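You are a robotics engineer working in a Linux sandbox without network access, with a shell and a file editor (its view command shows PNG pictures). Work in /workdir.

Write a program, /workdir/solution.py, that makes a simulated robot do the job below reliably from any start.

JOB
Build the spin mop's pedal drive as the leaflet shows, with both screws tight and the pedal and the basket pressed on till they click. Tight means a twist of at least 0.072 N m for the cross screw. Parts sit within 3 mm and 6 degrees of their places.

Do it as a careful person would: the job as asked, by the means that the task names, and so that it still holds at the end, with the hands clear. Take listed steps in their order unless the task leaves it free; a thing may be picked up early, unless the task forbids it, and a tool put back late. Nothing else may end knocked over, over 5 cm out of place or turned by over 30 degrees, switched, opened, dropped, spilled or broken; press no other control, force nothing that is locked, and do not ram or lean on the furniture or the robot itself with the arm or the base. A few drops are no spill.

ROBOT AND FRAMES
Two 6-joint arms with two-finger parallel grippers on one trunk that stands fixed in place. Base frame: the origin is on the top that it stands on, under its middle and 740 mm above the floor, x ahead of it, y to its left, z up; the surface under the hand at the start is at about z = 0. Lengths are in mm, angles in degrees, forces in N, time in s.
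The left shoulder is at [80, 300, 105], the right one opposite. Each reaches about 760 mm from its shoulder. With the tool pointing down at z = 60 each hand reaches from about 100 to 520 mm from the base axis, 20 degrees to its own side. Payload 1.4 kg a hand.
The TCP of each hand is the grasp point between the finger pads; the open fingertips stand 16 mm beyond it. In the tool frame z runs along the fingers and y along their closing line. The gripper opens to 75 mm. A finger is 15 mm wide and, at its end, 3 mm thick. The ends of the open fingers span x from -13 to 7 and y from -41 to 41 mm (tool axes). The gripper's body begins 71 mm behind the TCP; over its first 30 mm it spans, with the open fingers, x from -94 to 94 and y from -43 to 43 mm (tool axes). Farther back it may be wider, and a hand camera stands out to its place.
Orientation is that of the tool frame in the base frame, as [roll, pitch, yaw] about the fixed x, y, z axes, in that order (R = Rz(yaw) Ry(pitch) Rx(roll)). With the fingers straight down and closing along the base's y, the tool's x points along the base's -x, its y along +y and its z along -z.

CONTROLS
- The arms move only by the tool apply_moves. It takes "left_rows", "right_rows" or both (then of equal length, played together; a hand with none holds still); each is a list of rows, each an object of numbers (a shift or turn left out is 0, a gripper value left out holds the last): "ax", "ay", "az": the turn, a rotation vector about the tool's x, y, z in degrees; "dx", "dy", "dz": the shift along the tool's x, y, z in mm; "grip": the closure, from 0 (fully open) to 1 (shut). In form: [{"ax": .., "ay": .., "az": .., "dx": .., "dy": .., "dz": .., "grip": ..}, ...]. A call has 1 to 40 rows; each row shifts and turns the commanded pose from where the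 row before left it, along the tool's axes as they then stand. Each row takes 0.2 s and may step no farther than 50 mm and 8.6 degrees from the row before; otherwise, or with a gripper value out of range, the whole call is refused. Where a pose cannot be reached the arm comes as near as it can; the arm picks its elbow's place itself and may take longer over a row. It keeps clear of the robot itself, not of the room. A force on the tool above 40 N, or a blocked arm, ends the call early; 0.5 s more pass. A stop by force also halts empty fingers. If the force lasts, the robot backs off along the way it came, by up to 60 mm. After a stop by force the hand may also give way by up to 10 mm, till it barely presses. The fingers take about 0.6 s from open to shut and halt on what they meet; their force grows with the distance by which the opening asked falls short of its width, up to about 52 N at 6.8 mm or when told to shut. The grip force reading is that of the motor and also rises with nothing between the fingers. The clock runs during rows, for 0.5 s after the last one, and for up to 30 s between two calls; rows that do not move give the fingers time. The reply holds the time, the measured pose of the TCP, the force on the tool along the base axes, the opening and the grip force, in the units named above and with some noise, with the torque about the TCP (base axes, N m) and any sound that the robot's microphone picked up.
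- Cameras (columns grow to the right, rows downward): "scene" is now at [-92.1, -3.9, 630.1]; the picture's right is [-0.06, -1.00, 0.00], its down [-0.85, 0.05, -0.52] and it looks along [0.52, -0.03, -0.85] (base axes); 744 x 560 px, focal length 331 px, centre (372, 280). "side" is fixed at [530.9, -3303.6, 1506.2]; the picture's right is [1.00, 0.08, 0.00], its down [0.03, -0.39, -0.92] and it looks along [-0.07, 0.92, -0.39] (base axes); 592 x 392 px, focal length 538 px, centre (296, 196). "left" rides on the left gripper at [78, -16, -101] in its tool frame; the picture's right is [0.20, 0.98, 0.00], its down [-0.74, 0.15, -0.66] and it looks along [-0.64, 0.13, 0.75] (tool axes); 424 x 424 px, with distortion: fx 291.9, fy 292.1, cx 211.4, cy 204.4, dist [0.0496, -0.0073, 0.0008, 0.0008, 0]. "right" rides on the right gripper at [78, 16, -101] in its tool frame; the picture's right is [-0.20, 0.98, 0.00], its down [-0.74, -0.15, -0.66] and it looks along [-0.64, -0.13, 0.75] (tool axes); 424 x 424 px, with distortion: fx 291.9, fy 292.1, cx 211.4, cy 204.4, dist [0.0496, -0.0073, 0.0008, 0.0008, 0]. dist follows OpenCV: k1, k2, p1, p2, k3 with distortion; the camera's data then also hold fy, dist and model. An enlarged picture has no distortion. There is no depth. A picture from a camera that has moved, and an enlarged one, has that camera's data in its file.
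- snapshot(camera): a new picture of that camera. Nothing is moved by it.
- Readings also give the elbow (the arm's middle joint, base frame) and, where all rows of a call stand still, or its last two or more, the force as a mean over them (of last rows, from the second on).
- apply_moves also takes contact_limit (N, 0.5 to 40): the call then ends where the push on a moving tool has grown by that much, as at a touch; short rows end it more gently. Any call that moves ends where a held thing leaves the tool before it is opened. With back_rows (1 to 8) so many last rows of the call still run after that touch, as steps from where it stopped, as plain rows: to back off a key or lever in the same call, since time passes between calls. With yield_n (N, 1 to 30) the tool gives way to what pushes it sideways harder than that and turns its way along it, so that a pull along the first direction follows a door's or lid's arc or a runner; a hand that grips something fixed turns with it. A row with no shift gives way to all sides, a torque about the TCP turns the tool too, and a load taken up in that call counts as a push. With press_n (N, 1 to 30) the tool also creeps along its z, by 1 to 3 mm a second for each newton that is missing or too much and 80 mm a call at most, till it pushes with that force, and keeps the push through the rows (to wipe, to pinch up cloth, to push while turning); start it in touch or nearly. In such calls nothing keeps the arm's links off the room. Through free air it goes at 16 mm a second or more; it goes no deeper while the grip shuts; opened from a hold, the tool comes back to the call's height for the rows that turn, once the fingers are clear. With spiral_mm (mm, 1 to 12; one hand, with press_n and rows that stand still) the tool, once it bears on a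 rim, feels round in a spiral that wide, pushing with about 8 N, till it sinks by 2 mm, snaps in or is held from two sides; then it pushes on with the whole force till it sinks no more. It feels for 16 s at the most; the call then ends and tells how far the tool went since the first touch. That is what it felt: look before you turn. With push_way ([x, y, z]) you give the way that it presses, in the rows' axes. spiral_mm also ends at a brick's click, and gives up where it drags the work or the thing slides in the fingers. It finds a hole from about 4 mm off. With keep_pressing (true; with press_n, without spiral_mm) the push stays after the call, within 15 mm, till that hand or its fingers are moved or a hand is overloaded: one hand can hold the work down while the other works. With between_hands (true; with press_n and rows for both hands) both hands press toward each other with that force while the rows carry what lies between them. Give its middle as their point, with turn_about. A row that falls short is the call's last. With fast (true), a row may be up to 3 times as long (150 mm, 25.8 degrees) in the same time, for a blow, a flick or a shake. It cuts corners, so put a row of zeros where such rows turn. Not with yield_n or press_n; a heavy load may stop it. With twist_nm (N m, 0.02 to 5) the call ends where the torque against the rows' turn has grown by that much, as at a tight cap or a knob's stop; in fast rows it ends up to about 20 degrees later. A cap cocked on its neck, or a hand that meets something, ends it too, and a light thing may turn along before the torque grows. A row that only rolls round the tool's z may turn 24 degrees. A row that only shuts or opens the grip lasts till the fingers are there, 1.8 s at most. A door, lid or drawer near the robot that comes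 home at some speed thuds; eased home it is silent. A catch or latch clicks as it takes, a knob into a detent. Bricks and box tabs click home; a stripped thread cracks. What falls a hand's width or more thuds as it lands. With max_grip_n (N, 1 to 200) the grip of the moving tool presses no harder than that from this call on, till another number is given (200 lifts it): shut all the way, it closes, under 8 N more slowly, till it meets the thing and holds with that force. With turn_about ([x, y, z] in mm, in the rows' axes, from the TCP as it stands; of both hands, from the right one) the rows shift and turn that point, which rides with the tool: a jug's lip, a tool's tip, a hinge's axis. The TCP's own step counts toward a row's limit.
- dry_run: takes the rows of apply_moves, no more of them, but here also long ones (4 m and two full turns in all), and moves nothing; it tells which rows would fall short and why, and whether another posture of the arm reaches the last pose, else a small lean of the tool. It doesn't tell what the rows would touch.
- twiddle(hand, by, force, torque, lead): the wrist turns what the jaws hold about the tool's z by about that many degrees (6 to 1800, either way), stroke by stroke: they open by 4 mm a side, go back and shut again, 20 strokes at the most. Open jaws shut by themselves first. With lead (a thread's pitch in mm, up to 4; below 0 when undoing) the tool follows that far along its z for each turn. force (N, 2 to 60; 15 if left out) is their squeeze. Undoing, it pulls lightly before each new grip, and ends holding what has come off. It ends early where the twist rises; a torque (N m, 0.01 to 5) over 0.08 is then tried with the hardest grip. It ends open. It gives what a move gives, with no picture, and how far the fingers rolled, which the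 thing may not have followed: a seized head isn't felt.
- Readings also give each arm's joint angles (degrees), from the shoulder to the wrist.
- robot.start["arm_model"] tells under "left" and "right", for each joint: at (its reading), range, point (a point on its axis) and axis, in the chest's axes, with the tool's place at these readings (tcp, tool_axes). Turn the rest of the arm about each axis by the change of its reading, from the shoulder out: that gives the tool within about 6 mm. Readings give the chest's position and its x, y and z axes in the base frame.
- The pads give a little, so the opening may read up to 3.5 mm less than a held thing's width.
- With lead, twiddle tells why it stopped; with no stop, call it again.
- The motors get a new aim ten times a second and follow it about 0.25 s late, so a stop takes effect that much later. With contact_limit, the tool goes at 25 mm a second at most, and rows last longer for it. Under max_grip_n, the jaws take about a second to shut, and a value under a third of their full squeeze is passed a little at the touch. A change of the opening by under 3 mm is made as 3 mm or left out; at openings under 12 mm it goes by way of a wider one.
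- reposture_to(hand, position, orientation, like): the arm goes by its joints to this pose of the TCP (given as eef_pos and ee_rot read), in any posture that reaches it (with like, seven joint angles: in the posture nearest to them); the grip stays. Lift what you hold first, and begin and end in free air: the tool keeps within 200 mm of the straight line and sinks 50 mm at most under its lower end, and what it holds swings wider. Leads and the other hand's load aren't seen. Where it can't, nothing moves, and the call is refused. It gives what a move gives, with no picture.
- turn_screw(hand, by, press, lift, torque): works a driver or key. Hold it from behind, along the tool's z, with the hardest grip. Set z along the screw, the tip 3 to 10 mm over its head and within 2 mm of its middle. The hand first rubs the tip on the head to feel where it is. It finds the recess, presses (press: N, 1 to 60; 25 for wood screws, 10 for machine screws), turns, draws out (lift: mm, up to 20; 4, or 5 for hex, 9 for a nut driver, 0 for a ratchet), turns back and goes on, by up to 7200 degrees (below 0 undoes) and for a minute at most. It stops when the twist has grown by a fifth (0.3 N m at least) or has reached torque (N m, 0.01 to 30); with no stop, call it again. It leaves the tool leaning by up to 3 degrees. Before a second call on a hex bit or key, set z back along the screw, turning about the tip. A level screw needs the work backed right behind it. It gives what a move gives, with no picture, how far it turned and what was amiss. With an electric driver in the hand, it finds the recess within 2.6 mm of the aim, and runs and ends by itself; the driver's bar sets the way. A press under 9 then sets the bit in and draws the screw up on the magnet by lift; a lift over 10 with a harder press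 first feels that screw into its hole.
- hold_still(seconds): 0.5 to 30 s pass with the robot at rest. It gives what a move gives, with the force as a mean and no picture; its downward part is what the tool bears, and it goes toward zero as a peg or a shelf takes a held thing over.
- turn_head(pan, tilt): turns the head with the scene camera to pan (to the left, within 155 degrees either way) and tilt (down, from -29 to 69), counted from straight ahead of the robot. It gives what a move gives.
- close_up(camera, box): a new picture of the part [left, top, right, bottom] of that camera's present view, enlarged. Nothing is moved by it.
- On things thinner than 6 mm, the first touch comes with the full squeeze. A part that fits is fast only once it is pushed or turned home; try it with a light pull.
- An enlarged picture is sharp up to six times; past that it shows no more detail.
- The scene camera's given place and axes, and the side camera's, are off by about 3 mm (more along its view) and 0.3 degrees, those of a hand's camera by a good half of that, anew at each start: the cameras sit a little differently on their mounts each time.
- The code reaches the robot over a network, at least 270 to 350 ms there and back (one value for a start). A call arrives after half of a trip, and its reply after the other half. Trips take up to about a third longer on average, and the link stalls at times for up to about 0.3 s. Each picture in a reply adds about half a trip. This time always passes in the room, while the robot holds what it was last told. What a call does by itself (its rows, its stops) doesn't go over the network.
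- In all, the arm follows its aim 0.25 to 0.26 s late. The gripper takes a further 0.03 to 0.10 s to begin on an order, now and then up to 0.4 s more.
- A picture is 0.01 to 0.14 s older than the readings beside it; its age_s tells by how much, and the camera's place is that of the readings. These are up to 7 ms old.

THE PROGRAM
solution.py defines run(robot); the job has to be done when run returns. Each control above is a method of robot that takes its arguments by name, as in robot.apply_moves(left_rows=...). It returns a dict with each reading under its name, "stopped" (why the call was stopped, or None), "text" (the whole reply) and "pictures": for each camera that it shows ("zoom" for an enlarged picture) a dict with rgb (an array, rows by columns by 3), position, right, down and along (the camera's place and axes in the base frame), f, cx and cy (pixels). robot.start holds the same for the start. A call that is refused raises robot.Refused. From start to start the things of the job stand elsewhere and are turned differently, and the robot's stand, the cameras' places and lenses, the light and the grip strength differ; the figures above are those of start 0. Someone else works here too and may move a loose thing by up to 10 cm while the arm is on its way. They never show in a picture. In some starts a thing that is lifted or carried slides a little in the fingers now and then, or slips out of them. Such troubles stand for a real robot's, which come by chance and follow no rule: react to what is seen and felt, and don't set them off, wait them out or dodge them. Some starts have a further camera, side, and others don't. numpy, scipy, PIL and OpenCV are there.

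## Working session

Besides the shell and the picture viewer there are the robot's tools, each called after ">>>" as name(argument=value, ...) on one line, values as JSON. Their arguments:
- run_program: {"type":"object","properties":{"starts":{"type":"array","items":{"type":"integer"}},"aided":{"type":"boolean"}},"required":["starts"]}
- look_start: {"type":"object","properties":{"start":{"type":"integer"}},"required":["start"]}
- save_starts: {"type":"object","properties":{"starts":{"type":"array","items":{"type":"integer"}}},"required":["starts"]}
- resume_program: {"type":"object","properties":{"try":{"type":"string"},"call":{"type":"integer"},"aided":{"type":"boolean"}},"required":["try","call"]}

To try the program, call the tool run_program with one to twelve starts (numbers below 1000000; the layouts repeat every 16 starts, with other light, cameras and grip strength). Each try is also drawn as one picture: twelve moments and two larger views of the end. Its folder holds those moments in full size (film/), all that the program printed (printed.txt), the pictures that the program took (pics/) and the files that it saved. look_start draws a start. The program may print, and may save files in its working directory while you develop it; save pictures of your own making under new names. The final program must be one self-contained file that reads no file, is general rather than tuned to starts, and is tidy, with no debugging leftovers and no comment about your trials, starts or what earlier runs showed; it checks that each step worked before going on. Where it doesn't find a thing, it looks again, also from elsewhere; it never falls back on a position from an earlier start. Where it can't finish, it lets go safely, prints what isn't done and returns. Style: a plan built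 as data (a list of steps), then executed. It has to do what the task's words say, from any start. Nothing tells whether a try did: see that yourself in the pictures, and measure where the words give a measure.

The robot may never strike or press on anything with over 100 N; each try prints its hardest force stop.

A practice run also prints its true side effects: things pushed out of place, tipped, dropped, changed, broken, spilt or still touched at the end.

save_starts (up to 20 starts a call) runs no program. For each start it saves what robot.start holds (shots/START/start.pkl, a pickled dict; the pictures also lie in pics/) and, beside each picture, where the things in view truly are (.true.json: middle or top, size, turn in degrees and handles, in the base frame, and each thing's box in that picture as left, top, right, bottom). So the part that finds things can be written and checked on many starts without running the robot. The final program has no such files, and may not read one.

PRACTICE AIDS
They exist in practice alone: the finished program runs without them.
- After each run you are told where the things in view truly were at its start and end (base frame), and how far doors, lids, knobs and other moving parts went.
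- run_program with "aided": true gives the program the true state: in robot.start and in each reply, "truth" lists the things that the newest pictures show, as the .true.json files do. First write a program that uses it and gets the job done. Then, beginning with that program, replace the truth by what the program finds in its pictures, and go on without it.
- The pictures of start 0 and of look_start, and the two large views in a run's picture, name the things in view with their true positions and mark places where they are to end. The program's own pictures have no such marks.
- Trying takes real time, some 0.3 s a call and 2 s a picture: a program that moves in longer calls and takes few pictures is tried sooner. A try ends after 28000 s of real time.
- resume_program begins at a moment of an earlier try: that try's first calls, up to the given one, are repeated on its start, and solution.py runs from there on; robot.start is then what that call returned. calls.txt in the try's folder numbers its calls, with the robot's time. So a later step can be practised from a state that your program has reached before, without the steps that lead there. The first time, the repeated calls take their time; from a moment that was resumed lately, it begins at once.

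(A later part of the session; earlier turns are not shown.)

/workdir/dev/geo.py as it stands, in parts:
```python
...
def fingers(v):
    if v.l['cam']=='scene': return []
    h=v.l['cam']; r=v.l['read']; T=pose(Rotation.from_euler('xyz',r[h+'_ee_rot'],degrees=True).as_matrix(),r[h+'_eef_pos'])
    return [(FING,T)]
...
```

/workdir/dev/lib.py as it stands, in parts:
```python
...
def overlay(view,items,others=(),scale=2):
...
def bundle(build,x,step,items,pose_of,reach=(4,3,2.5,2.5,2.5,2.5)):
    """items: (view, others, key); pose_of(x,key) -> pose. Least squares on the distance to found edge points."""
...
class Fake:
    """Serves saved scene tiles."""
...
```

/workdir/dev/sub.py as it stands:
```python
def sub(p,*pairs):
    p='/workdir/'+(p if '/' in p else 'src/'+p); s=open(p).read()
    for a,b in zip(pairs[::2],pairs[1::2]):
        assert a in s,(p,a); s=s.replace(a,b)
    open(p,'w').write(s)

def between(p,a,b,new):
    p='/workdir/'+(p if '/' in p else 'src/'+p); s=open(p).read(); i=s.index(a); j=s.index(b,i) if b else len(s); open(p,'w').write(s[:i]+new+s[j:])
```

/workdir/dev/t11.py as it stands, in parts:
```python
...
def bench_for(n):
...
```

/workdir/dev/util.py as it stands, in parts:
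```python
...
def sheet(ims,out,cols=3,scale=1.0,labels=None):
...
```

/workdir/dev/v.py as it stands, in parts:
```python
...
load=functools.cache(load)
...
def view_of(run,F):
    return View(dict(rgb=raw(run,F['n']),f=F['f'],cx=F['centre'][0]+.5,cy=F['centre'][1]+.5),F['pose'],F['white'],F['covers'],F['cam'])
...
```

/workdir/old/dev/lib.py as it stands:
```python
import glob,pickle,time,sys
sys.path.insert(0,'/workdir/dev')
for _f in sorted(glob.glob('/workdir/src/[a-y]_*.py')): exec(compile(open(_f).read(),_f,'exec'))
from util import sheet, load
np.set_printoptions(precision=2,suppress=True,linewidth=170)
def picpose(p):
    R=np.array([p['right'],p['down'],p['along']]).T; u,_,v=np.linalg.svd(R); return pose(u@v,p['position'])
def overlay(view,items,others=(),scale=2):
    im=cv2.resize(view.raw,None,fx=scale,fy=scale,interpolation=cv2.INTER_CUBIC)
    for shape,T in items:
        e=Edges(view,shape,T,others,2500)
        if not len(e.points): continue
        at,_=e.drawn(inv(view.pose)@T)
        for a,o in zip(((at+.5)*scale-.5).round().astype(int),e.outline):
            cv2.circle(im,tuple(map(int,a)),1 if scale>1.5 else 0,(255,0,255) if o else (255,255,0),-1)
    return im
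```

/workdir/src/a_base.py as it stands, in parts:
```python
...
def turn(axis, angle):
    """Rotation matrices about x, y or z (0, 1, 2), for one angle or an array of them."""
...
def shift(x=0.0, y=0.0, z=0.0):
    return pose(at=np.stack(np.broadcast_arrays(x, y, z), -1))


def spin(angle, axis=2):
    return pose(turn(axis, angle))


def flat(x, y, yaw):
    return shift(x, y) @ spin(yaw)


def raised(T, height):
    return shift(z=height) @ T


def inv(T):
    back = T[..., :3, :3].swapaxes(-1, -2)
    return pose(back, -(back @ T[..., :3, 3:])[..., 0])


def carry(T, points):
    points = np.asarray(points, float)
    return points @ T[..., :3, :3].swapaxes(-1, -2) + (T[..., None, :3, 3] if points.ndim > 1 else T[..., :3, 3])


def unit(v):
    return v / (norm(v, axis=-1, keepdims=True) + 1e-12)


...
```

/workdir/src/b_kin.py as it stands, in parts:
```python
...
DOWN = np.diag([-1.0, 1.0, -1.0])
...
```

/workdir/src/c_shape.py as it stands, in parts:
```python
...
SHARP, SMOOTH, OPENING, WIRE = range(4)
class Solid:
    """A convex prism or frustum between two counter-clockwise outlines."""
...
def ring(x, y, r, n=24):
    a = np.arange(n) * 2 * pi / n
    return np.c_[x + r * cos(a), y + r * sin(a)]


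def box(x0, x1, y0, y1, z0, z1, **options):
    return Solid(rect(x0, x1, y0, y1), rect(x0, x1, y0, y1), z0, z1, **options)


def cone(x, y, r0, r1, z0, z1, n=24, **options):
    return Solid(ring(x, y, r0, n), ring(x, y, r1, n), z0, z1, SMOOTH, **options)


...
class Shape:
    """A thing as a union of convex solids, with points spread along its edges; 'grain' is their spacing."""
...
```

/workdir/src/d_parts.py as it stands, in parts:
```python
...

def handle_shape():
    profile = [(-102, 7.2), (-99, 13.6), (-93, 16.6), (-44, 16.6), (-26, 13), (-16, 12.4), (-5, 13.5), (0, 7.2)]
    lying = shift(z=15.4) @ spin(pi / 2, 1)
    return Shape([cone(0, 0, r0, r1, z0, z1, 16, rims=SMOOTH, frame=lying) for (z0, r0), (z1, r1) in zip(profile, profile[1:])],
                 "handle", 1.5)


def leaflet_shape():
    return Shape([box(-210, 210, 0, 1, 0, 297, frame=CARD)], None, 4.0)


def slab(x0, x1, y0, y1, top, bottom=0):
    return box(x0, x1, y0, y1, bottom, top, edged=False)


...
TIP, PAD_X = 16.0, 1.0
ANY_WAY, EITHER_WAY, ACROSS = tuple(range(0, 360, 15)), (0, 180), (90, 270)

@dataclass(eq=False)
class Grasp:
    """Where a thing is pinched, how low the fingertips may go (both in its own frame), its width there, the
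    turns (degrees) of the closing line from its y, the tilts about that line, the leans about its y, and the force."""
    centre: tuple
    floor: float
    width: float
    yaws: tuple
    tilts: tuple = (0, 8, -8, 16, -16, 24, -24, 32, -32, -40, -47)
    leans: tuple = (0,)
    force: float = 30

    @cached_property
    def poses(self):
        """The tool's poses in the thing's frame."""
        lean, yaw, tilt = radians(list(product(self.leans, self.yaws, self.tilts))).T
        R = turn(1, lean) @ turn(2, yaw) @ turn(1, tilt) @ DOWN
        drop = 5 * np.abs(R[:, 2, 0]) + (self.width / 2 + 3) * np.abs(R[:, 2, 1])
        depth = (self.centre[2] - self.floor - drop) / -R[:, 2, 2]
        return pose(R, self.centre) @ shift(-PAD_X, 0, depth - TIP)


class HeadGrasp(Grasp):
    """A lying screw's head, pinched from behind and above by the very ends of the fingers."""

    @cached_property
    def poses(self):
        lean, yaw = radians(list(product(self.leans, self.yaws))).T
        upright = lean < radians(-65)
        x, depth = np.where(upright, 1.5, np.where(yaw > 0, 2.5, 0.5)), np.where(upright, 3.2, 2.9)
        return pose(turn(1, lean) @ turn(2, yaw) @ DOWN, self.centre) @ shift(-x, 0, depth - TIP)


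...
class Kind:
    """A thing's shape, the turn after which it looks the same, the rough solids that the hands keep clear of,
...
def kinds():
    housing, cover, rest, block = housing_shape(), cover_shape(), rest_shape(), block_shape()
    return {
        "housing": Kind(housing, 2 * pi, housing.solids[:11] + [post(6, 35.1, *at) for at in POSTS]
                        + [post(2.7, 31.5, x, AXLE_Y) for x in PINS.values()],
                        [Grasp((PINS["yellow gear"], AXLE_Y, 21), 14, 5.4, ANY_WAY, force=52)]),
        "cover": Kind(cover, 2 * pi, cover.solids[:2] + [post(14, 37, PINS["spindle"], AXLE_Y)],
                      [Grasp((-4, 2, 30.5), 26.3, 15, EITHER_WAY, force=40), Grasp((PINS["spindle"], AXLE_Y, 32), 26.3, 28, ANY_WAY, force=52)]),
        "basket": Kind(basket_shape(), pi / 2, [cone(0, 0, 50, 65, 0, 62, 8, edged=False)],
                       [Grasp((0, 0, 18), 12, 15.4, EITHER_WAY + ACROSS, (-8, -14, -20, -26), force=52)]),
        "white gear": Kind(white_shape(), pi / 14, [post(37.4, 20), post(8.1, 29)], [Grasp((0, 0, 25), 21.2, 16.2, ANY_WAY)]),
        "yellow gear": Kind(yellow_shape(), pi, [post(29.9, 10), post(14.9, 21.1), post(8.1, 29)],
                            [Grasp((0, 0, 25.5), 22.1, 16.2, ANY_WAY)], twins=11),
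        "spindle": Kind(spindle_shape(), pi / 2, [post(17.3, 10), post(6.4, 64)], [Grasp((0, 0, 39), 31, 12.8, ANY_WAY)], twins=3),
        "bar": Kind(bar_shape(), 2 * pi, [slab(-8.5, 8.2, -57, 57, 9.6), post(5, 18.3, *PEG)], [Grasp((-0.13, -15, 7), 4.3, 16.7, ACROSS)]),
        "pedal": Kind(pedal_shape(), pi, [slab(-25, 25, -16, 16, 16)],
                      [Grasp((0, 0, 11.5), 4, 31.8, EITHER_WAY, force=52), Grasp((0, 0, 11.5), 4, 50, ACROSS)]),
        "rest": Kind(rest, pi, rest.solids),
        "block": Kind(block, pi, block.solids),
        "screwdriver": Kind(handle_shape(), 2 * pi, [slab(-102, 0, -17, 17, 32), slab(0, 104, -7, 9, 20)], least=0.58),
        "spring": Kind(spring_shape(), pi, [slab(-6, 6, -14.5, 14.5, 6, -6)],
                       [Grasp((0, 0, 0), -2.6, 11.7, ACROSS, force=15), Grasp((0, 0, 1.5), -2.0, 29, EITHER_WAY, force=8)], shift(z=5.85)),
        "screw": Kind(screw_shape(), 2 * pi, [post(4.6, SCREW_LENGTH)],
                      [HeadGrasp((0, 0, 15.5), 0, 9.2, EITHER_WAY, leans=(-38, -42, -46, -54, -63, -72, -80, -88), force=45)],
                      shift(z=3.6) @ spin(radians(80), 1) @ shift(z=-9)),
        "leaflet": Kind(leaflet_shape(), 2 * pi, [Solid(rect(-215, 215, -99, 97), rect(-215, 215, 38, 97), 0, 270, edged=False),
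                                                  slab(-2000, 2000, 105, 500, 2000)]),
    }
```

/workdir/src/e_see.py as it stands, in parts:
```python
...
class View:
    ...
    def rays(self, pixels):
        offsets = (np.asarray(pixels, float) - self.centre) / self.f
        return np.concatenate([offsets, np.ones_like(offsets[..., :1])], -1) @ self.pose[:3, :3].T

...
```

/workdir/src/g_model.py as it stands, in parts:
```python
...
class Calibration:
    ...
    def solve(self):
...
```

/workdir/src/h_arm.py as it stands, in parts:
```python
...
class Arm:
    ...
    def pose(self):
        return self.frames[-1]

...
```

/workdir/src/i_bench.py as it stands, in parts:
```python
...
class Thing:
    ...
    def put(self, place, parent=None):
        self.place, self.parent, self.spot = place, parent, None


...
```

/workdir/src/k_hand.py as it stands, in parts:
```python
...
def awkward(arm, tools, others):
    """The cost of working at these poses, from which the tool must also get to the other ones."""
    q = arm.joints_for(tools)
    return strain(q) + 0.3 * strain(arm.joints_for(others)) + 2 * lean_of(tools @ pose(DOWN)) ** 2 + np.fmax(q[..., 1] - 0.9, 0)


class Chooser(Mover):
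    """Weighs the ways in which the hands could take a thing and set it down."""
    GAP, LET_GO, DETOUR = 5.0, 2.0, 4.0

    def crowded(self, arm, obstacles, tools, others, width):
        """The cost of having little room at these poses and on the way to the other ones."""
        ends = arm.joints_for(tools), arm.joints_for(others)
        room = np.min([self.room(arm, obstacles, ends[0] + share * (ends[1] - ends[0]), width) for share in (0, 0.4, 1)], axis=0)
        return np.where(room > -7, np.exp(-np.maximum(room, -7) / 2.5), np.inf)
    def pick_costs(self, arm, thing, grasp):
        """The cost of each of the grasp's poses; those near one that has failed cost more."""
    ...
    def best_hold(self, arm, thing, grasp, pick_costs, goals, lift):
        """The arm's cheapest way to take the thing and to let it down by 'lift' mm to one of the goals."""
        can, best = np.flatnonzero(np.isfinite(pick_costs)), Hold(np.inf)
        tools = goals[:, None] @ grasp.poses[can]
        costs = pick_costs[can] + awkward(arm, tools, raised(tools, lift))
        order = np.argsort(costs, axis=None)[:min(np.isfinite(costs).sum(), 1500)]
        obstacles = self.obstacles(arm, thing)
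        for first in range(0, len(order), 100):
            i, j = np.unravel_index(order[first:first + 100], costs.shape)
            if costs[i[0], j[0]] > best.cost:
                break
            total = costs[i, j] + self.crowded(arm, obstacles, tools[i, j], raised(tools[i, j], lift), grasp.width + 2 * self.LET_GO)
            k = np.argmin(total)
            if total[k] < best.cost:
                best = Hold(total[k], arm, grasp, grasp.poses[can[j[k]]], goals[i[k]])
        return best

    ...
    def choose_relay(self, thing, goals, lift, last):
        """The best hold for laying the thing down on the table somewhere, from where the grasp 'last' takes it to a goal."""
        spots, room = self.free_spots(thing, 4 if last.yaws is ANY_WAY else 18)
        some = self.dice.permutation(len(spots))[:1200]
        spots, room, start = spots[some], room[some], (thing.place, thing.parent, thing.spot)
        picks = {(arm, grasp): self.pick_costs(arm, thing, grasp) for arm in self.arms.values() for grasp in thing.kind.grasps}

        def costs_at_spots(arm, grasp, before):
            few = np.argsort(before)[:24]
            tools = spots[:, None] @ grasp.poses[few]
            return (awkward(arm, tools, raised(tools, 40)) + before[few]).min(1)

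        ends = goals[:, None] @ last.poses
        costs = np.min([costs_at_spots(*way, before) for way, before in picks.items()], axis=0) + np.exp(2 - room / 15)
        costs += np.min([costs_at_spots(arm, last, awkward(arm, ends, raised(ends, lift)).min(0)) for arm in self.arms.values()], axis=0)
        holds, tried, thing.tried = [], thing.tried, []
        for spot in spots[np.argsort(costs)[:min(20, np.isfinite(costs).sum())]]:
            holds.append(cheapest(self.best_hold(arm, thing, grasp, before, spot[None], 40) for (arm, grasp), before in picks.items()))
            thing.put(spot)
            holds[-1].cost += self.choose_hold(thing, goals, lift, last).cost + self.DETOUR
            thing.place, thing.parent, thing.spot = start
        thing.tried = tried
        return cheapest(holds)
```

View /workdir/pics/a.png

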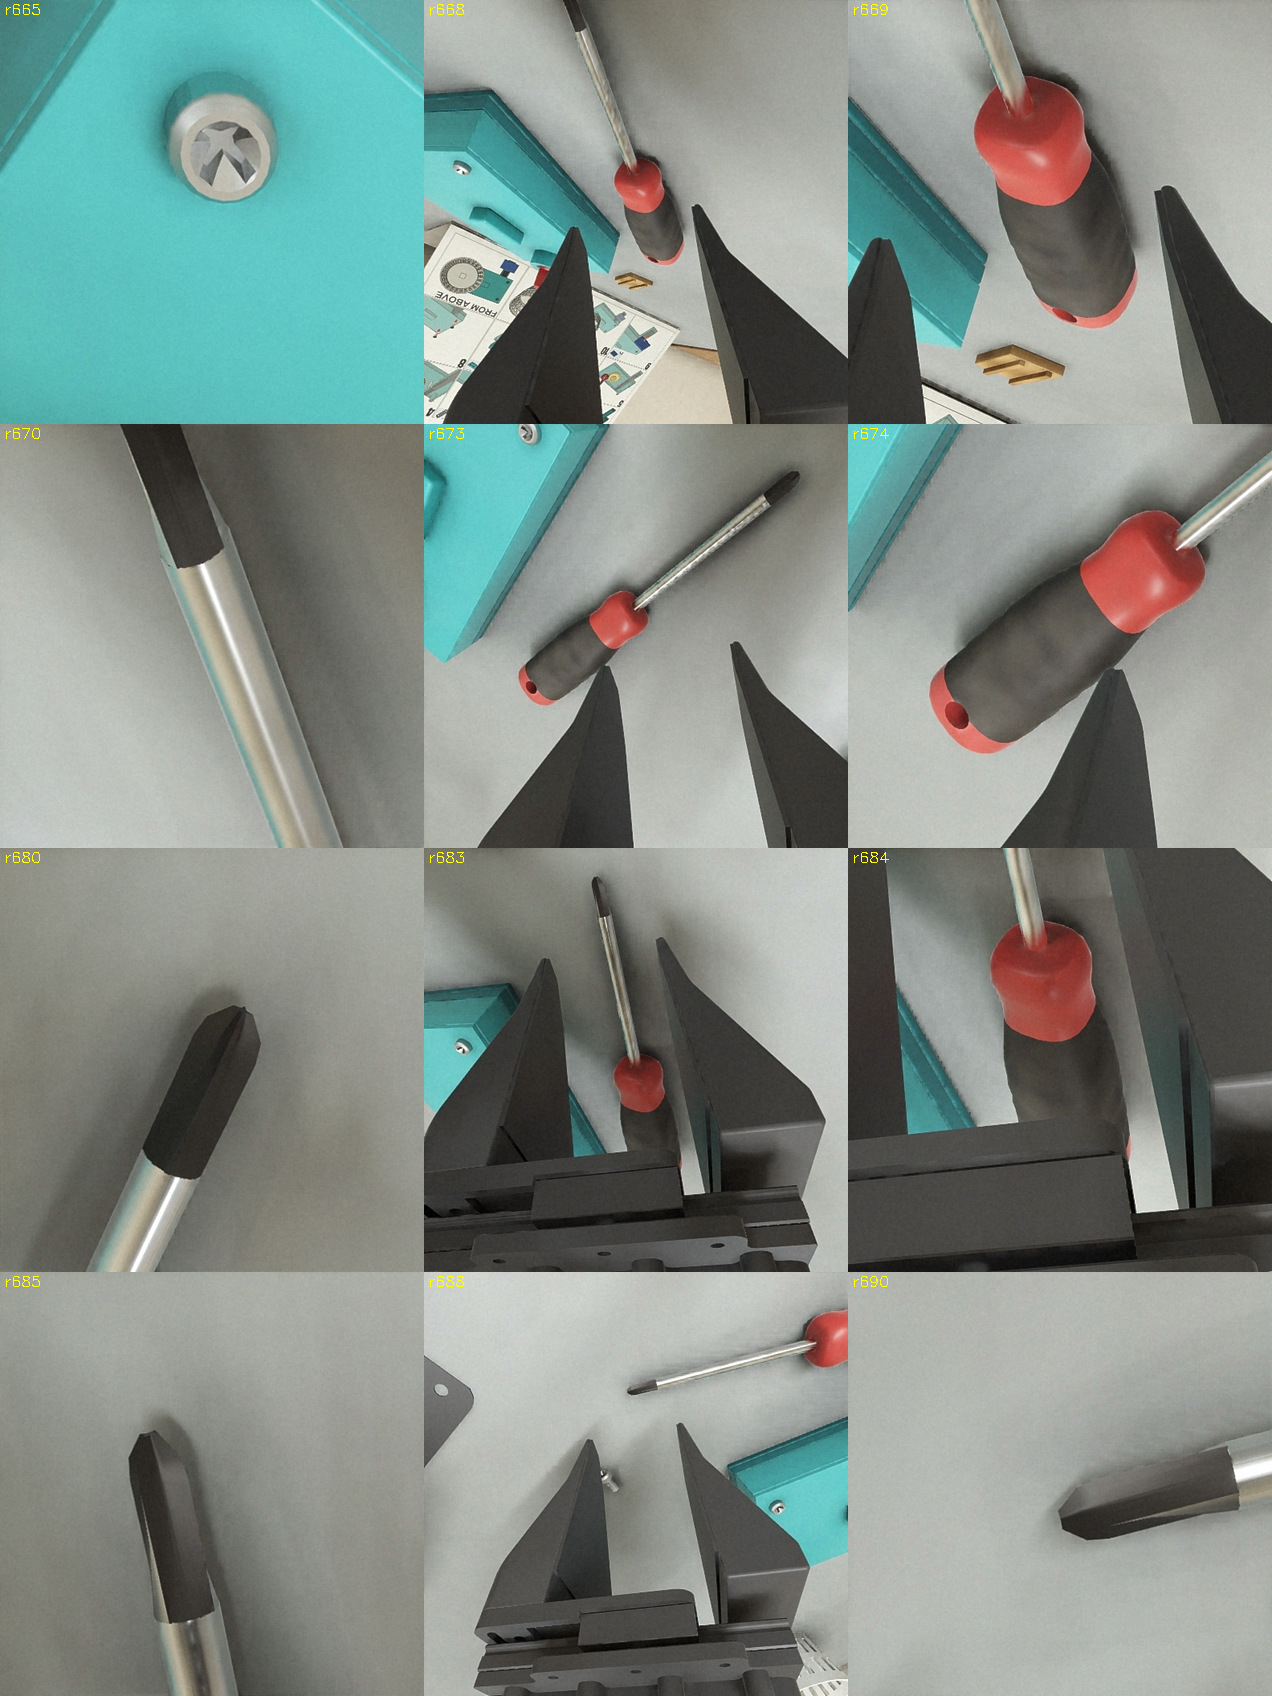

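```bash
cd /workdir/dev; cat > t31.py <<'EOF'
from v import *
run='035_start16'; L=load(run); F={f['n']:f for f in L['fits'] if f['name']=='shot'}; V={n:view_of(run,f) for n,f in F.items()}
T0=flat(200,-60,radians(-121))
def tri(d):
    A=np.zeros((3,3)); b=np.zeros(3); rs=[]
    for n,p in d.items():
        w=unit(V[n].rays(p)); M=np.eye(3)-np.outer(w,w); A+=M; b+=M@V[n].pose[:3,3]; rs.append((M,V[n].pose[:3,3]))
    x=np.linalg.solve(A,b); print(carry(inv(T0),x),[norm(M@(x-o)).round(1) for M,o in rs])
tri({680:(243,158),685:(148,160),690:(212,247),673:(373,49)})
tri({680:(170,316),685:(186,345),690:(386,206),670:(196,135)})
tri({674:(332,119),669:(174,110),684:(185,95)})
import json
for s in range(16):
    for t in Fake(16+s).truth if False else json.load(open(glob.glob(f'/workdir/shots/{s}/pics/*scene*.true.json')[0])):
        if isinstance(t,dict) and 'driver' in t.get('name',''): print(s,{k:v for k,v in t.items() if k not in('box','name')})
EOF
python t31.py; cat t11.py | head -40; cat t24.py | head -40
```

```text
[101.92  -0.57   4.25] [np.float64(0.1), np.float64(1.0), np.float64(1.1), np.float64(1.2)]
[85.88 -1.    7.09] [np.float64(0.7), np.float64(0.7), np.float64(1.0), np.float64(1.3)]
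[ 0.53 -0.22 12.28] [np.float64(0.1), np.float64(1.3), np.float64(1.3)]
# planning feasibility on all layouts from the truth
from lib import *
import json
from t4 import NAMES
say=lambda *a:None
def bench_for(n):
    class R: start=pickle.load(open(f'/workdir/shots/{n}/start.pkl','rb'))
    b=Builder(R); T={}
    for f in glob.glob(f'/workdir/shots/{n}/pics/*.true.json'):
        for t in json.load(open(f))['things']: T.setdefault(t['name'],[]).append(t)
    for name,t in b.things.items():
        k=name.rstrip(' 12'); c=T.get(NAMES.get(k,k))
        if not c or name in('spring','screw 2'): continue
        c=c[0]; P=flat(*c['centre'][:2],radians(c['yaw']))
        t.put(P@shift(y=29) if k=='housing' else P@t.kind.lie)
    if b.things['rest'].place is not None: b.things['spring'].put(shift(z=11.6),b.things['rest'])
    return b
def goals(b,name):
    S=lambda x,y,z,a:shift(x,y,z)@spin(radians(np.array(a,float)))
    if name=='bar': return S(CHANNEL_X,-42,4,[0]),9
    if name=='spring': return S(-52.5,30,9.9,[0,180]),9
    if name in PINS: return S(PINS[name],AXLE_Y,4,range(0,360,30)),27
    if name=='cover': return S(0,0,12,[0]),56
    if name=='pedal': return S(-50.1,-85,13.5,[0,180]),10
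    if name=='basket': return S(PINS['spindle'],AXLE_Y,50,[20,110,200,290]),19
    return S(*POSTS[name=='screw 2'],31,range(0,360,10)),7
if __name__=='__main__':
  for n in range(16):
    b=bench_for(n); h=b.things['housing']; out=[]; t0=time.time()
    s1=b.things['screw 1']
    b.things['screw 2'].put(flat(250,-150,1.0*n)@s1.kind.lie)
    for name in ['bar','spring','yellow gear','spindle','white gear','cover','screw 1','screw 2','pedal','basket']:
        t=b.things[name]; seats,entry=goals(b,name)
        if t.place is None: out.append(name[:3]+' ?'); t.put(seats[0],h); continue
        hold=b.choose_hold(t,h.pose@seats,entry+24); s=f'{name[:3]} {hold.cost:.0f}'+(hold.arm.hand[0] if hold.arm else '')
        if 'screw' in name and hold.arm: s+='ab'[int((t.pose@hold.grasp)[2,0]>0)]
        if hold.cost>9 and name!='spring': s+=f'/{b.choose_relay(t,h.pose@seats,entry+24).cost:.0f}'
        out.append(s); t.put(seats[0],h)
    print(n,' | '.join(out),round(time.time()-t0))
# pick feasibility of every grasp on all layouts
from t11 import *
for n in range(16):
    b=bench_for(n); out=[]
    for name in ['housing','bar','spring','yellow gear','spindle','white gear','cover','screw 1','pedal','basket']:
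        t=b.things[name]
        if t.place is None: out.append(name[:3]+' ?'); continue
        s=[]
        for g in t.kind.grasps:
            t.kind.grasp=g; s.append('/'.join(f'{b.pick_costs(a,t).min():.0f}'.replace('inf','-') for a in b.arms.values()))
        out.append(name[:3]+' '+','.join(s))
    print(n,' | '.join(out))
```

```bash
cd /workdir/dev; cat > t31.py <<'EOF'
from v import *
import json
for s in range(16):
    for f in glob.glob(f'/workdir/shots/{s}/pics/*.true.json'):
        t=[t for t in json.load(open(f))['things'] if 'driver' in t['name']]
        if t: print(s,t[0]['centre'],t[0]['yaw'],t[0]['tilt'],t[0]['size'],t[0]['foot_top_z']); break
run='035_start16'; L=load(run); F={f['n']:f for f in L['fits'] if f['name']=='shot'}; V={n:view_of(run,f) for n,f in F.items()}
Z=np.array([0,2,7,16,26,36,50,72,90,97,101])+102.
def build(x,base=None):
    a=(np.arange(24)+.5)*pi/12; sec=np.c_[cos(a)*x[11],sin(a)]/(np.abs(cos(a))**x[12]+np.abs(sin(a))**x[12])[:,None]**(1/x[12])
    S=Shape([Solid(sec*x[k],sec*x[k+1],Z[k],Z[k+1],SMOOTH,SMOOTH) for k in range(10)],'handle',1.5)
    rows=np.array([np.r_[a+(b-a)*u,unit(b-a),n1,n2,kind] for j,s in enumerate(S.solids) for i,(a,b,n1,n2,kind) in enumerate(s.edges) for u in ((np.arange(n:=int(Z[j+1]-Z[j])//2+1)+.5)/n if i%3==2 else (.25,.75) if (j,i%3) in((0,0),(9,1)) else ())])
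    S.marks=rows[:, :3], rows[:, 3:6], rows[:, 6:9], rows[:, 9:12], rows[:, 12]
    return S
T0=flat(200,-60,radians(-121))@shift(102,0,4)@spin(radians(-85.3),1)
ns=[669,674,684,673,668]; key={669:0,668:0,674:1,673:1,684:2}
x=np.r_[7,10.5,12.5,11.5,12,14.5,16,16,15.5,13,7,.95,3,np.zeros(9)]; step=np.r_[[1]*11,.03,.3,[.5]*9]
po=lambda x,k:shift(*x[13+3*k:16+3*k])@T0
items=[(V[n],[(fingers(F[n]['hand'][0]),F[n]['hand'][1])],key[n]) for n in ns]
x=bundle(build,x,step,items,po,(9,7,5,4,3,2.5)); print(x)
sheet([overlay(v,[(build(x),po(x,k))],o,1) for v,o,k in items[:3]],'a.png',3,1,['']*3)
EOF
python t31.py
```

```text
  File "/workdir/dev/t31.py", line 12
    rows=np.array([np.r_[a+(b-a)*u,unit(b-a),n1,n2,kind] for j,s in enumerate(S.solids) for i,(a,b,n1,n2,kind) in enumerate(s.edges) for u in ((np.arange(n:=int(Z[j+1]-Z[j])//2+1)+.5)/n if i%3==2 else (.25,.75) if (j,i%3) in((0,0),(9,1)) else ())])
                                                                                                                                                          ^^^^^^^^^^^^^^^^^^^^^^^^
SyntaxError: assignment expression cannot be used in a comprehension iterable expression
```

View /workdir/pics/a.png

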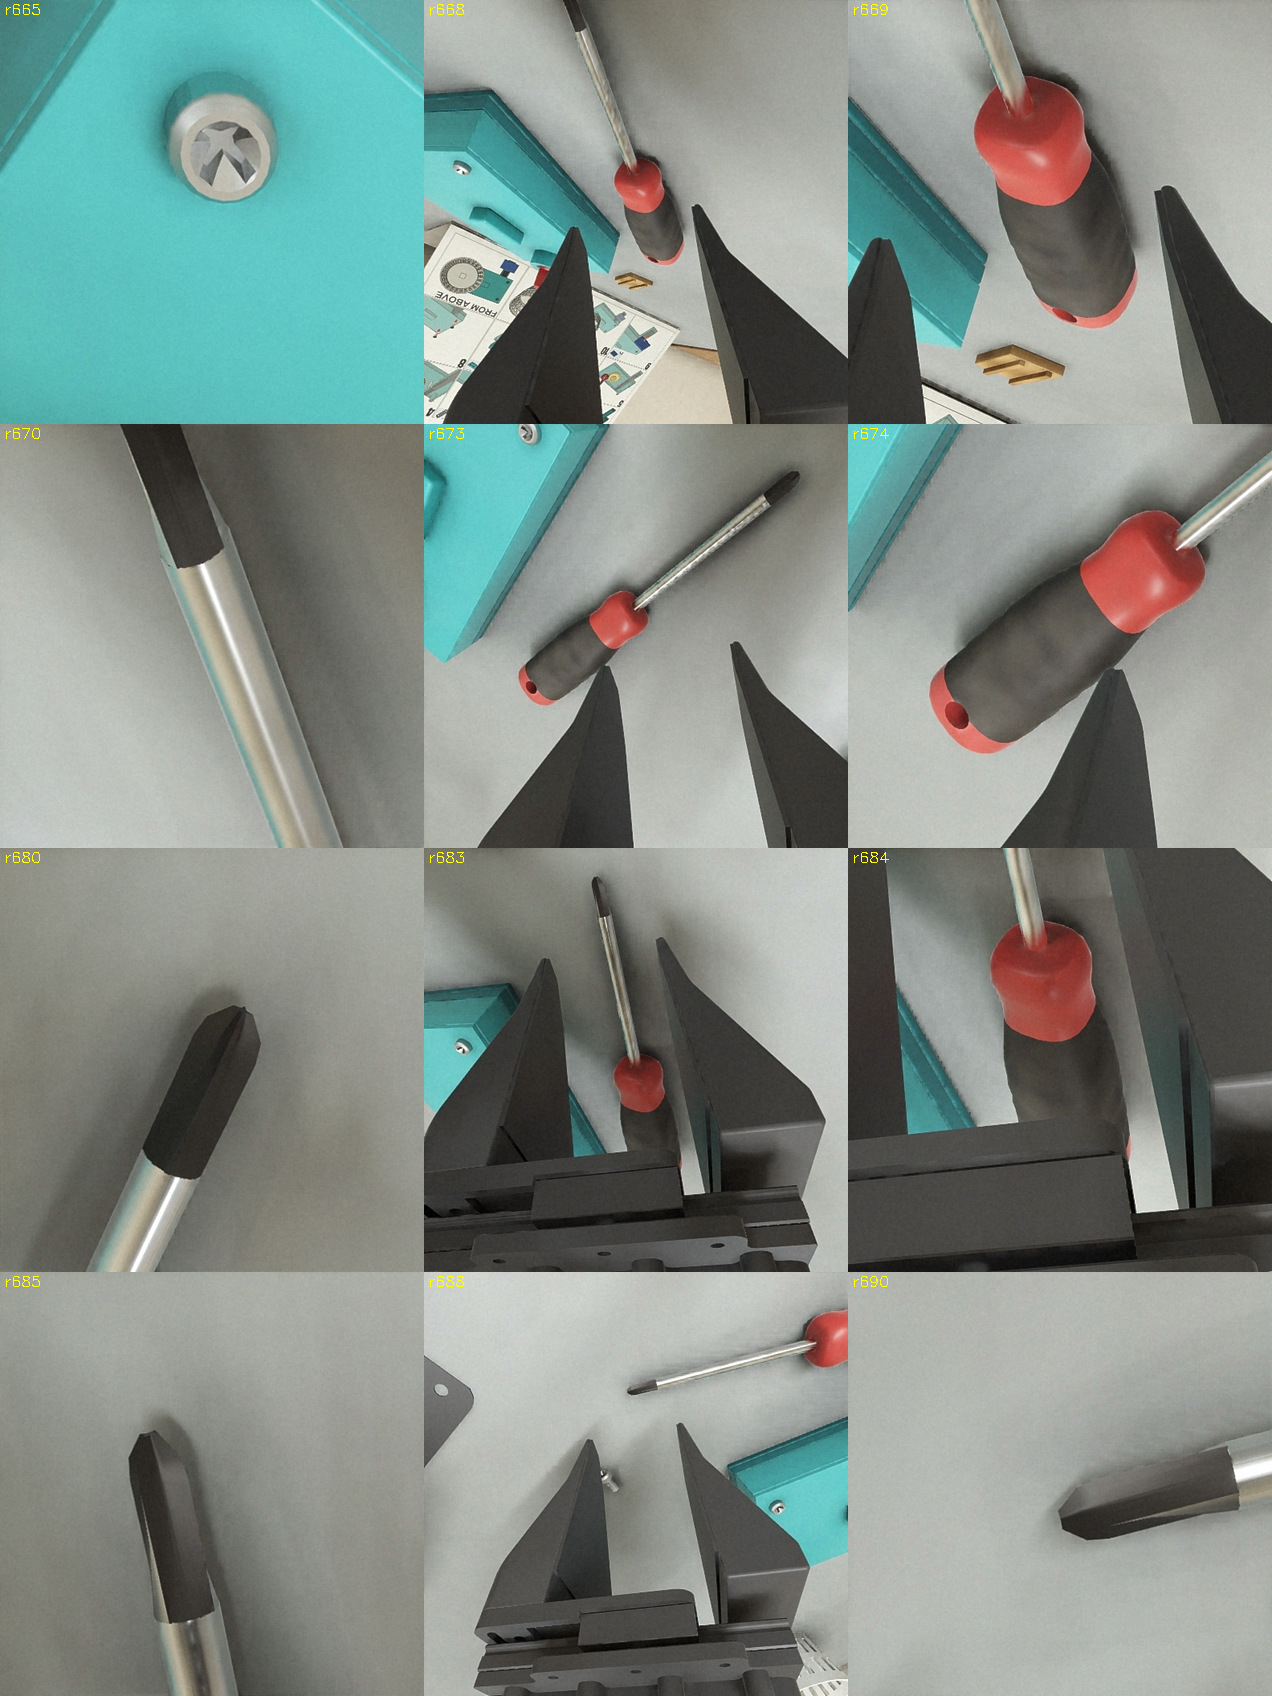

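```bash
cd /workdir/dev; sed -i 's/(np.arange(n:=int(Z\[j+1\]-Z\[j\])\/\/2+1)+.5)\/n/np.linspace(0,1,int(Z[j+1]-Z[j])\/\/2+3)[1:-1]/' t31.py; python t31.py && echo ok
```

```text
0 [200.0, -60.0, 15.0] -121.0 0 [204.0, 34.0, 31.0] [0.0, 31.0]
1 [193.0, 216.0, 15.0] -97.0 0 [204.0, 34.0, 31.0] [0.0, 31.0]
2 [226.0, -82.0, 15.0] -97.0 0 [204.0, 34.0, 31.0] [0.0, 31.0]
3 [235.0, -185.0, 15.0] -91.0 0 [204.0, 34.0, 31.0] [0.0, 31.0]
4 [487.0, 118.0, 15.0] -165.0 0 [204.0, 34.0, 31.0] [0.0, 31.0]
5 [227.0, -86.0, 15.0] -92.0 0 [204.0, 34.0, 31.0] [0.0, 31.0]
6 [176.0, -185.0, 15.0] -74.0 0 [204.0, 34.0, 31.0] [0.0, 31.0]
7 [238.0, -59.0, 15.0] -90.0 0 [204.0, 34.0, 31.0] [0.0, 31.0]
8 [217.0, -33.0, 15.0] -81.0 0 [204.0, 34.0, 31.0] [0.0, 31.0]
9 [224.0, -23.0, 15.0] -92.0 0 [204.0, 34.0, 31.0] [0.0, 31.0]
10 [246.0, -75.0, 15.0] -100.0 0 [204.0, 34.0, 31.0] [0.0, 31.0]
11 [194.0, -128.0, 15.0] -81.0 0 [204.0, 34.0, 31.0] [0.0, 31.0]
12 [173.0, 28.0, 15.0] -99.0 0 [204.0, 34.0, 31.0] [0.0, 31.0]
13 [226.0, -85.0, 15.0] -97.0 0 [204.0, 34.0, 31.0] [0.0, 31.0]
14 [177.0, 150.0, 15.0] -80.0 0 [204.0, 34.0, 31.0] [0.0, 31.0]
15 [120.0, 0.0, 15.0] -87.0 0 [204.0, 34.0, 31.0] [0.0, 31.0]
[ 7.   11.6  13.29 11.48 12.87 15.   15.63 15.73 15.43 10.31  7.    1.15  2.33 -0.    0.52 -3.1  -0.17 -2.2   2.7  -0.02 -0.86 -1.64]
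ok
```

View /workdir/pics/a.png

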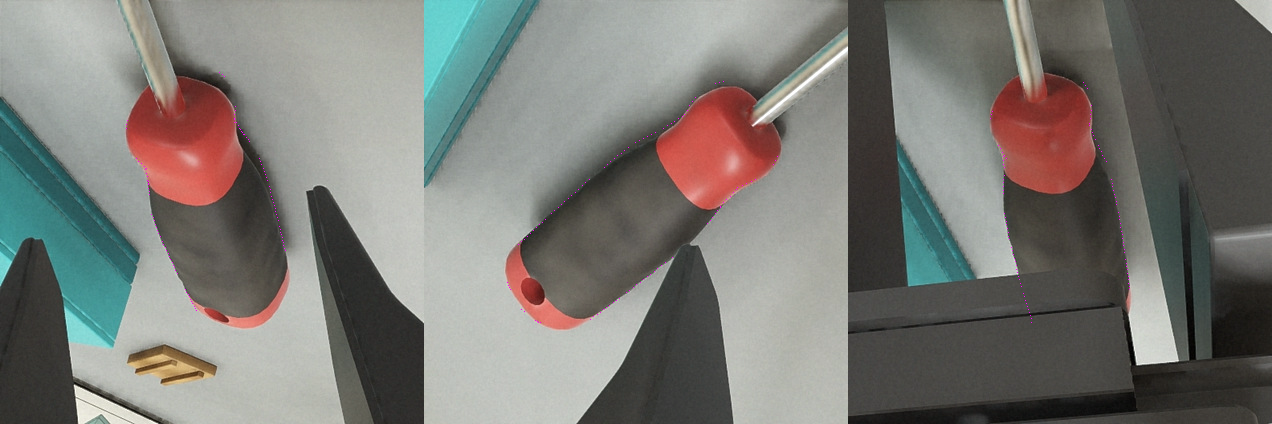

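```bash
cd /workdir/dev; cat > t31.py <<'EOF'
from v import *
run='035_start16'; L=load(run); F={f['n']:f for f in L['fits'] if f['name']=='shot'}; V={n:view_of(run,f) for n,f in F.items()}
def build(x,base=None):
    Z=np.r_[np.array([0,2,7,17,27,38,52])+x[13],x[14]-np.array([28,8,3,0])]
    a=(np.arange(24)+.5)*pi/12; sec=np.c_[cos(a)*x[11],sin(a)]/(np.abs(cos(a))**x[12]+np.abs(sin(a))**x[12])[:,None]**(1/x[12])
    S=Shape([Solid(sec*x[k],sec*x[k+1],Z[k],Z[k+1],SMOOTH,SMOOTH) for k in range(10)]+[cone(0,0,x[15],x[16],0,3.2,12),cone(0,0,x[16],x[16],3.2,x[17],12)],'handle',1.5)
    N=[1,2,5,5,5,7,10,10,2,1,3,12]
    rows=np.array([np.r_[a+(b-a)*u,unit(b-a),n1,n2,SMOOTH if (j,i%3)!=(11,1) else SHARP] for j,s in enumerate(S.solids) for i,(a,b,n1,n2,kind) in enumerate(s.edges) for u in (np.linspace(0,1,N[j]+2)[1:-1] if i%3==2 else (.25,.75))])
    S.marks=rows[:, :3], rows[:, 3:6], rows[:, 6:9], rows[:, 9:12], rows[:, 12]
    return S
key={669:0,668:0,670:0,674:1,673:1,684:2,685:2,683:2,680:3,690:4,688:4}; ns=list(key)
x=np.r_[7,10.5,12.5,11.5,12,14.5,16,16,15.5,13,7,.95,3,102,203,.8,2.9,16,4.5,np.zeros(15)]; step=np.r_[[1]*11,.03,.3,1,1,.2,.2,.5,.3,[.06]*15]
po=lambda x,k:shift(*x[19+3*k:22+3*k])@flat(200,-60,radians(-121.3))@shift(102,0,4)@spin(radians(x[18]-90),1)
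items=[(V[n],[(fingers(F[n]['hand'][0]),F[n]['hand'][1]),(Shape([box(-94,10,-43,43,-100,-63)],None,1),F[n]['hand'][1])],key[n]) for n in ns]
x=bundle(build,x,step,items,po,(9,7,5,4,3,2.5)); print(x)
sheet([overlay(v,[(build(x),po(x,k))],o,1) for v,o,k in [items[i] for i in (0,3,5,6,8,10)]],'a.png',3,1,['']*6)
EOF
python t31.py
```

```text
[  7.    10.7   13.14  11.95  11.5   15.37  15.9   16.18  14.89  10.53   7.     0.93   2.51 101.57 205.21   0.13   3.08  16.21   4.35  -0.09   1.02  -0.71   0.62   0.33  -0.02   0.69  -0.44  -1.27
  -0.1    0.     0.85  -1.39   0.19   0.  ]
```

View /workdir/pics/a.png

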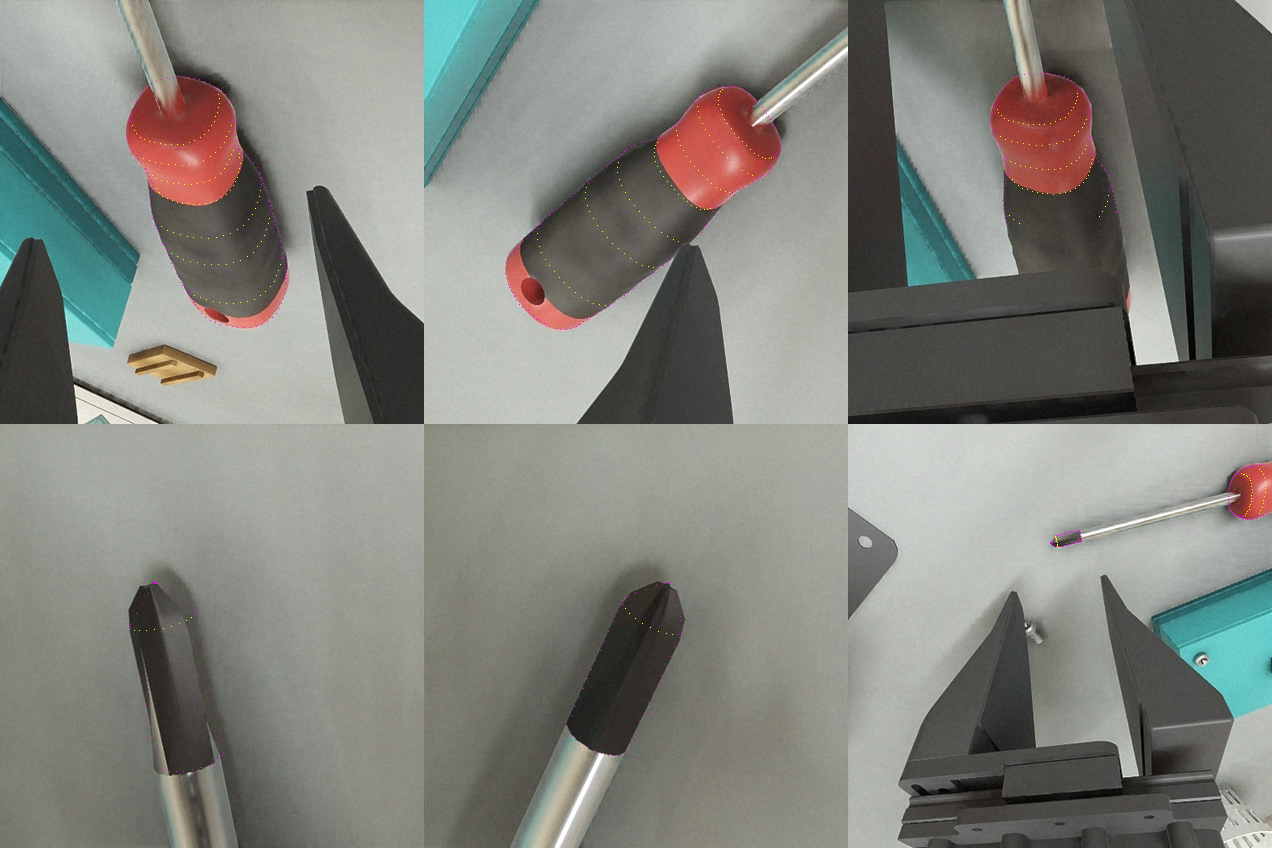

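```bash
cd /workdir && python - <<'EOF'
import sys; sys.path.insert(0,'dev')
from sub import *
between('d_parts.py','def handle_shape','def leaflet_shape','''def bit_shape():
    return Shape([cone(0, 0, 0.6, 3.05, 0, 3.2, 12), cone(0, 0, 3.05, 3.05, 3.2, 16.2, 12)], "black", 0.6)


def driver_shape():
    profile = [(101.6, 7), (103.6, 10.7), (108.6, 13.1), (118.6, 12), (128.6, 11.9), (139.6, 15.2), (153.6, 15.9), (177, 16.3),
               (197, 14.9), (202, 10.8), (204.7, 7)]
    section = ring(0, 0, 1, 20) / norm(ring(0, 0, 1, 20), 2.5, axis=1, keepdims=True) * [0.93, 1]
    handle = [Solid(r0 * section, r1 * section, z0, z1, SMOOTH, SMOOTH) for (z0, r0), (z1, r1) in zip(profile, profile[1:])]
    return Shape(handle + bit_shape().solids, "handle", 1.5)


''')
between('d_parts.py','@dataclass(eq=False)\nclass Grasp','class HeadGrasp','''@dataclass(eq=False)
class Grasp:
    """Where a thing is pinched, in its own frame; how far below that the fingertips may go; its width there; the turns
    of the closing line from its y, the tilts about that line and the leans about its y; the force; and the turns about
    its z through which it is to be swung at its goal. The angles are in degrees."""
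    centre: tuple
    depth: float
    width: float
    yaws: tuple
    tilts: tuple = (0, 8, -8, 16, -16, 24, -24, 32, -32, -40, -47)
    leans: tuple = (0,)
    force: float = 30
    swings: tuple = (0,)

    @cached_property
    def poses(self):
        """The tool's poses in the thing's frame."""
        lean, yaw, tilt = radians(list(product(self.leans, self.yaws, self.tilts))).T
        depth = (self.depth - 5 * np.abs(sin(tilt))) / cos(tilt)
        return pose(turn(1, lean) @ turn(2, yaw) @ turn(1, tilt) @ DOWN, self.centre) @ shift(-PAD_X, 0, depth - TIP)


''')
sub('d_parts.py','AXLE_Y, 21), 14,','AXLE_Y, 21), 7,','30.5), 26.3,','30.5), 4.2,','32), 26.3,','32), 5.7,','18), 12,','18), 6,','25), 21.2,','25), 3.8,','25.5), 22.1,','25.5), 3.4,',
'39), 31,','39), 8,','7), 4.3,','7), 2.7,','11.5), 4,','11.5), 7.5,','0), -2.6,','0), 2.6,','1.5), -2.0,','1.5), 3.5,',
'''Kind(handle_shape(), 2 * pi, [slab(-102, 0, -17, 17, 32), slab(0, 104, -7, 9, 20)], least=0.58),''',
'''Kind(driver_shape(), 2 * pi, [slab(-15, 15, -17, 17, 205, 102), slab(-3, 3, -5, 5, 102)],
                            [replace(handle, yaws=(0,), swings=(-55, 0, 55)), handle], shift(-102, 0, 3) @ spin(radians(85.6), 1), least=0.58),''',
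"    return {\n        \"housing\"","    handle = Grasp((0, 0, 163), 11.5, 32.2, EITHER_WAY, leans=(-85.6,), force=200)\n    return {\n        \"housing\"")
sub('k_hand.py','''class Chooser(Mover):''','''def goal_costs(arm, goals, grasp, which, lift):
    """The cost of letting a thing down to each goal, and of swinging it there, with each of these poses of a grasp."""
    swung = (goals[..., None, :, :] @ spin(angle) @ grasp.poses[which] for angle in radians(grasp.swings))
    return np.mean([awkward(arm, tools, raised(tools, lift)) for tools in swung], axis=0)


class Chooser(Mover):''',
"costs = pick_costs[can] + awkward(arm, tools, raised(tools, lift))","costs = pick_costs[can] + goal_costs(arm, goals, grasp, can, lift)",
'''            tools = spots[:, None] @ grasp.poses[few]
            return (awkward(arm, tools, raised(tools, 40)) + before[few]).min(1)

        ends = goals[:, None] @ last.poses
''','''            tools = spots[:, None] @ grasp.poses[few]
            return (awkward(arm, tools, raised(tools, 40)) + before[few]).min(1)

''',"awkward(arm, ends, raised(ends, lift)).min(0)","goal_costs(arm, goals, last, ..., lift).min(0)")
sub('dev/t11.py',"t.put(P@shift(y=29) if k=='housing' else P@t.kind.lie)","t.put(P@shift(y=29) if k=='housing' else P@spin(pi*(k=='screwdriver'))@t.kind.lie)")
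EOF
cd dev; cat > t32.py <<'EOF'
from t11 import *
b=bench_for(0); g=b.things['screwdriver'].kind.grasps[0]; arm=b.arms['left']; print(g.tilts)
for D in range(240,641,50):
    goals=shift(60+D,300,39)@spin(radians(np.arange(0,360,10))); print(D,goal_costs(arm,goals,g,...,25).min(0).round(1))
for n in range(16):
    b=bench_for(n); t=b.things['screwdriver']
    print(n,*[b.pick_costs(a,t,g).round(0)[[0,1,3,5,7]] for a in b.arms.values()])
EOF
python t32.py
```

```text
(0, 8, -8, 16, -16, 24, -24, 32, -32, -40, -47)
240 [inf inf inf inf inf inf inf  9. inf inf inf]
290 [ inf 13.   inf 10.1  inf  7.8  inf  5.8  inf  inf  inf]
340 [13.  10.1  inf  7.9  inf  5.9  inf  4.4  inf  inf  inf]
390 [10.   8.1 11.1  6.5  inf  4.9  inf  3.8  inf  inf  inf]
440 [8.7 7.2 9.7 5.8 inf 4.6 inf 3.7 inf inf inf]
490 [8.2 6.9 9.3 5.6 inf 4.5 inf 3.7 inf inf inf]
540 [ 8.   6.8  9.   5.5 10.9  inf  inf  inf  inf  inf  inf]
590 [7.8 6.6 8.8 inf 9.7 inf inf inf inf inf inf]
640 [ 7.8  inf  8.6  inf  9.5  inf 10.8  inf  inf  inf  inf]
0 [5. 3. 3. 3. 3.] [ 1.  2. inf inf inf]
1 [4. 3. 2. 2. 2.] [inf inf inf inf inf]
2 [inf inf inf inf inf] [ 1.  2. inf inf inf]
3 [inf inf inf inf inf] [ 1.  1.  2.  2. inf]
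4 [inf inf inf inf inf] [inf inf inf inf inf]
5 [inf inf inf inf inf] [ 1.  1. inf inf inf]
6 [inf inf inf inf inf] [ 1.  1.  1.  2. inf]
7 [inf inf inf inf inf] [ 1.  2. inf inf inf]
8 [inf inf inf inf inf] [ 1.  2. inf inf inf]
9 [inf inf inf inf inf] [ 1. inf inf inf inf]
10 [inf inf inf inf inf] [ 1.  2. inf inf inf]
11 [inf inf inf inf inf] [ 1.  1.  2. inf inf]
12 [inf inf inf inf  8.] [ 2. inf inf inf inf]
13 [inf inf inf inf inf] [ 1.  1. inf inf inf]
14 [inf inf inf inf inf] [inf inf inf inf inf]
15 [inf inf inf inf inf] [ 1. inf inf inf inf]
```

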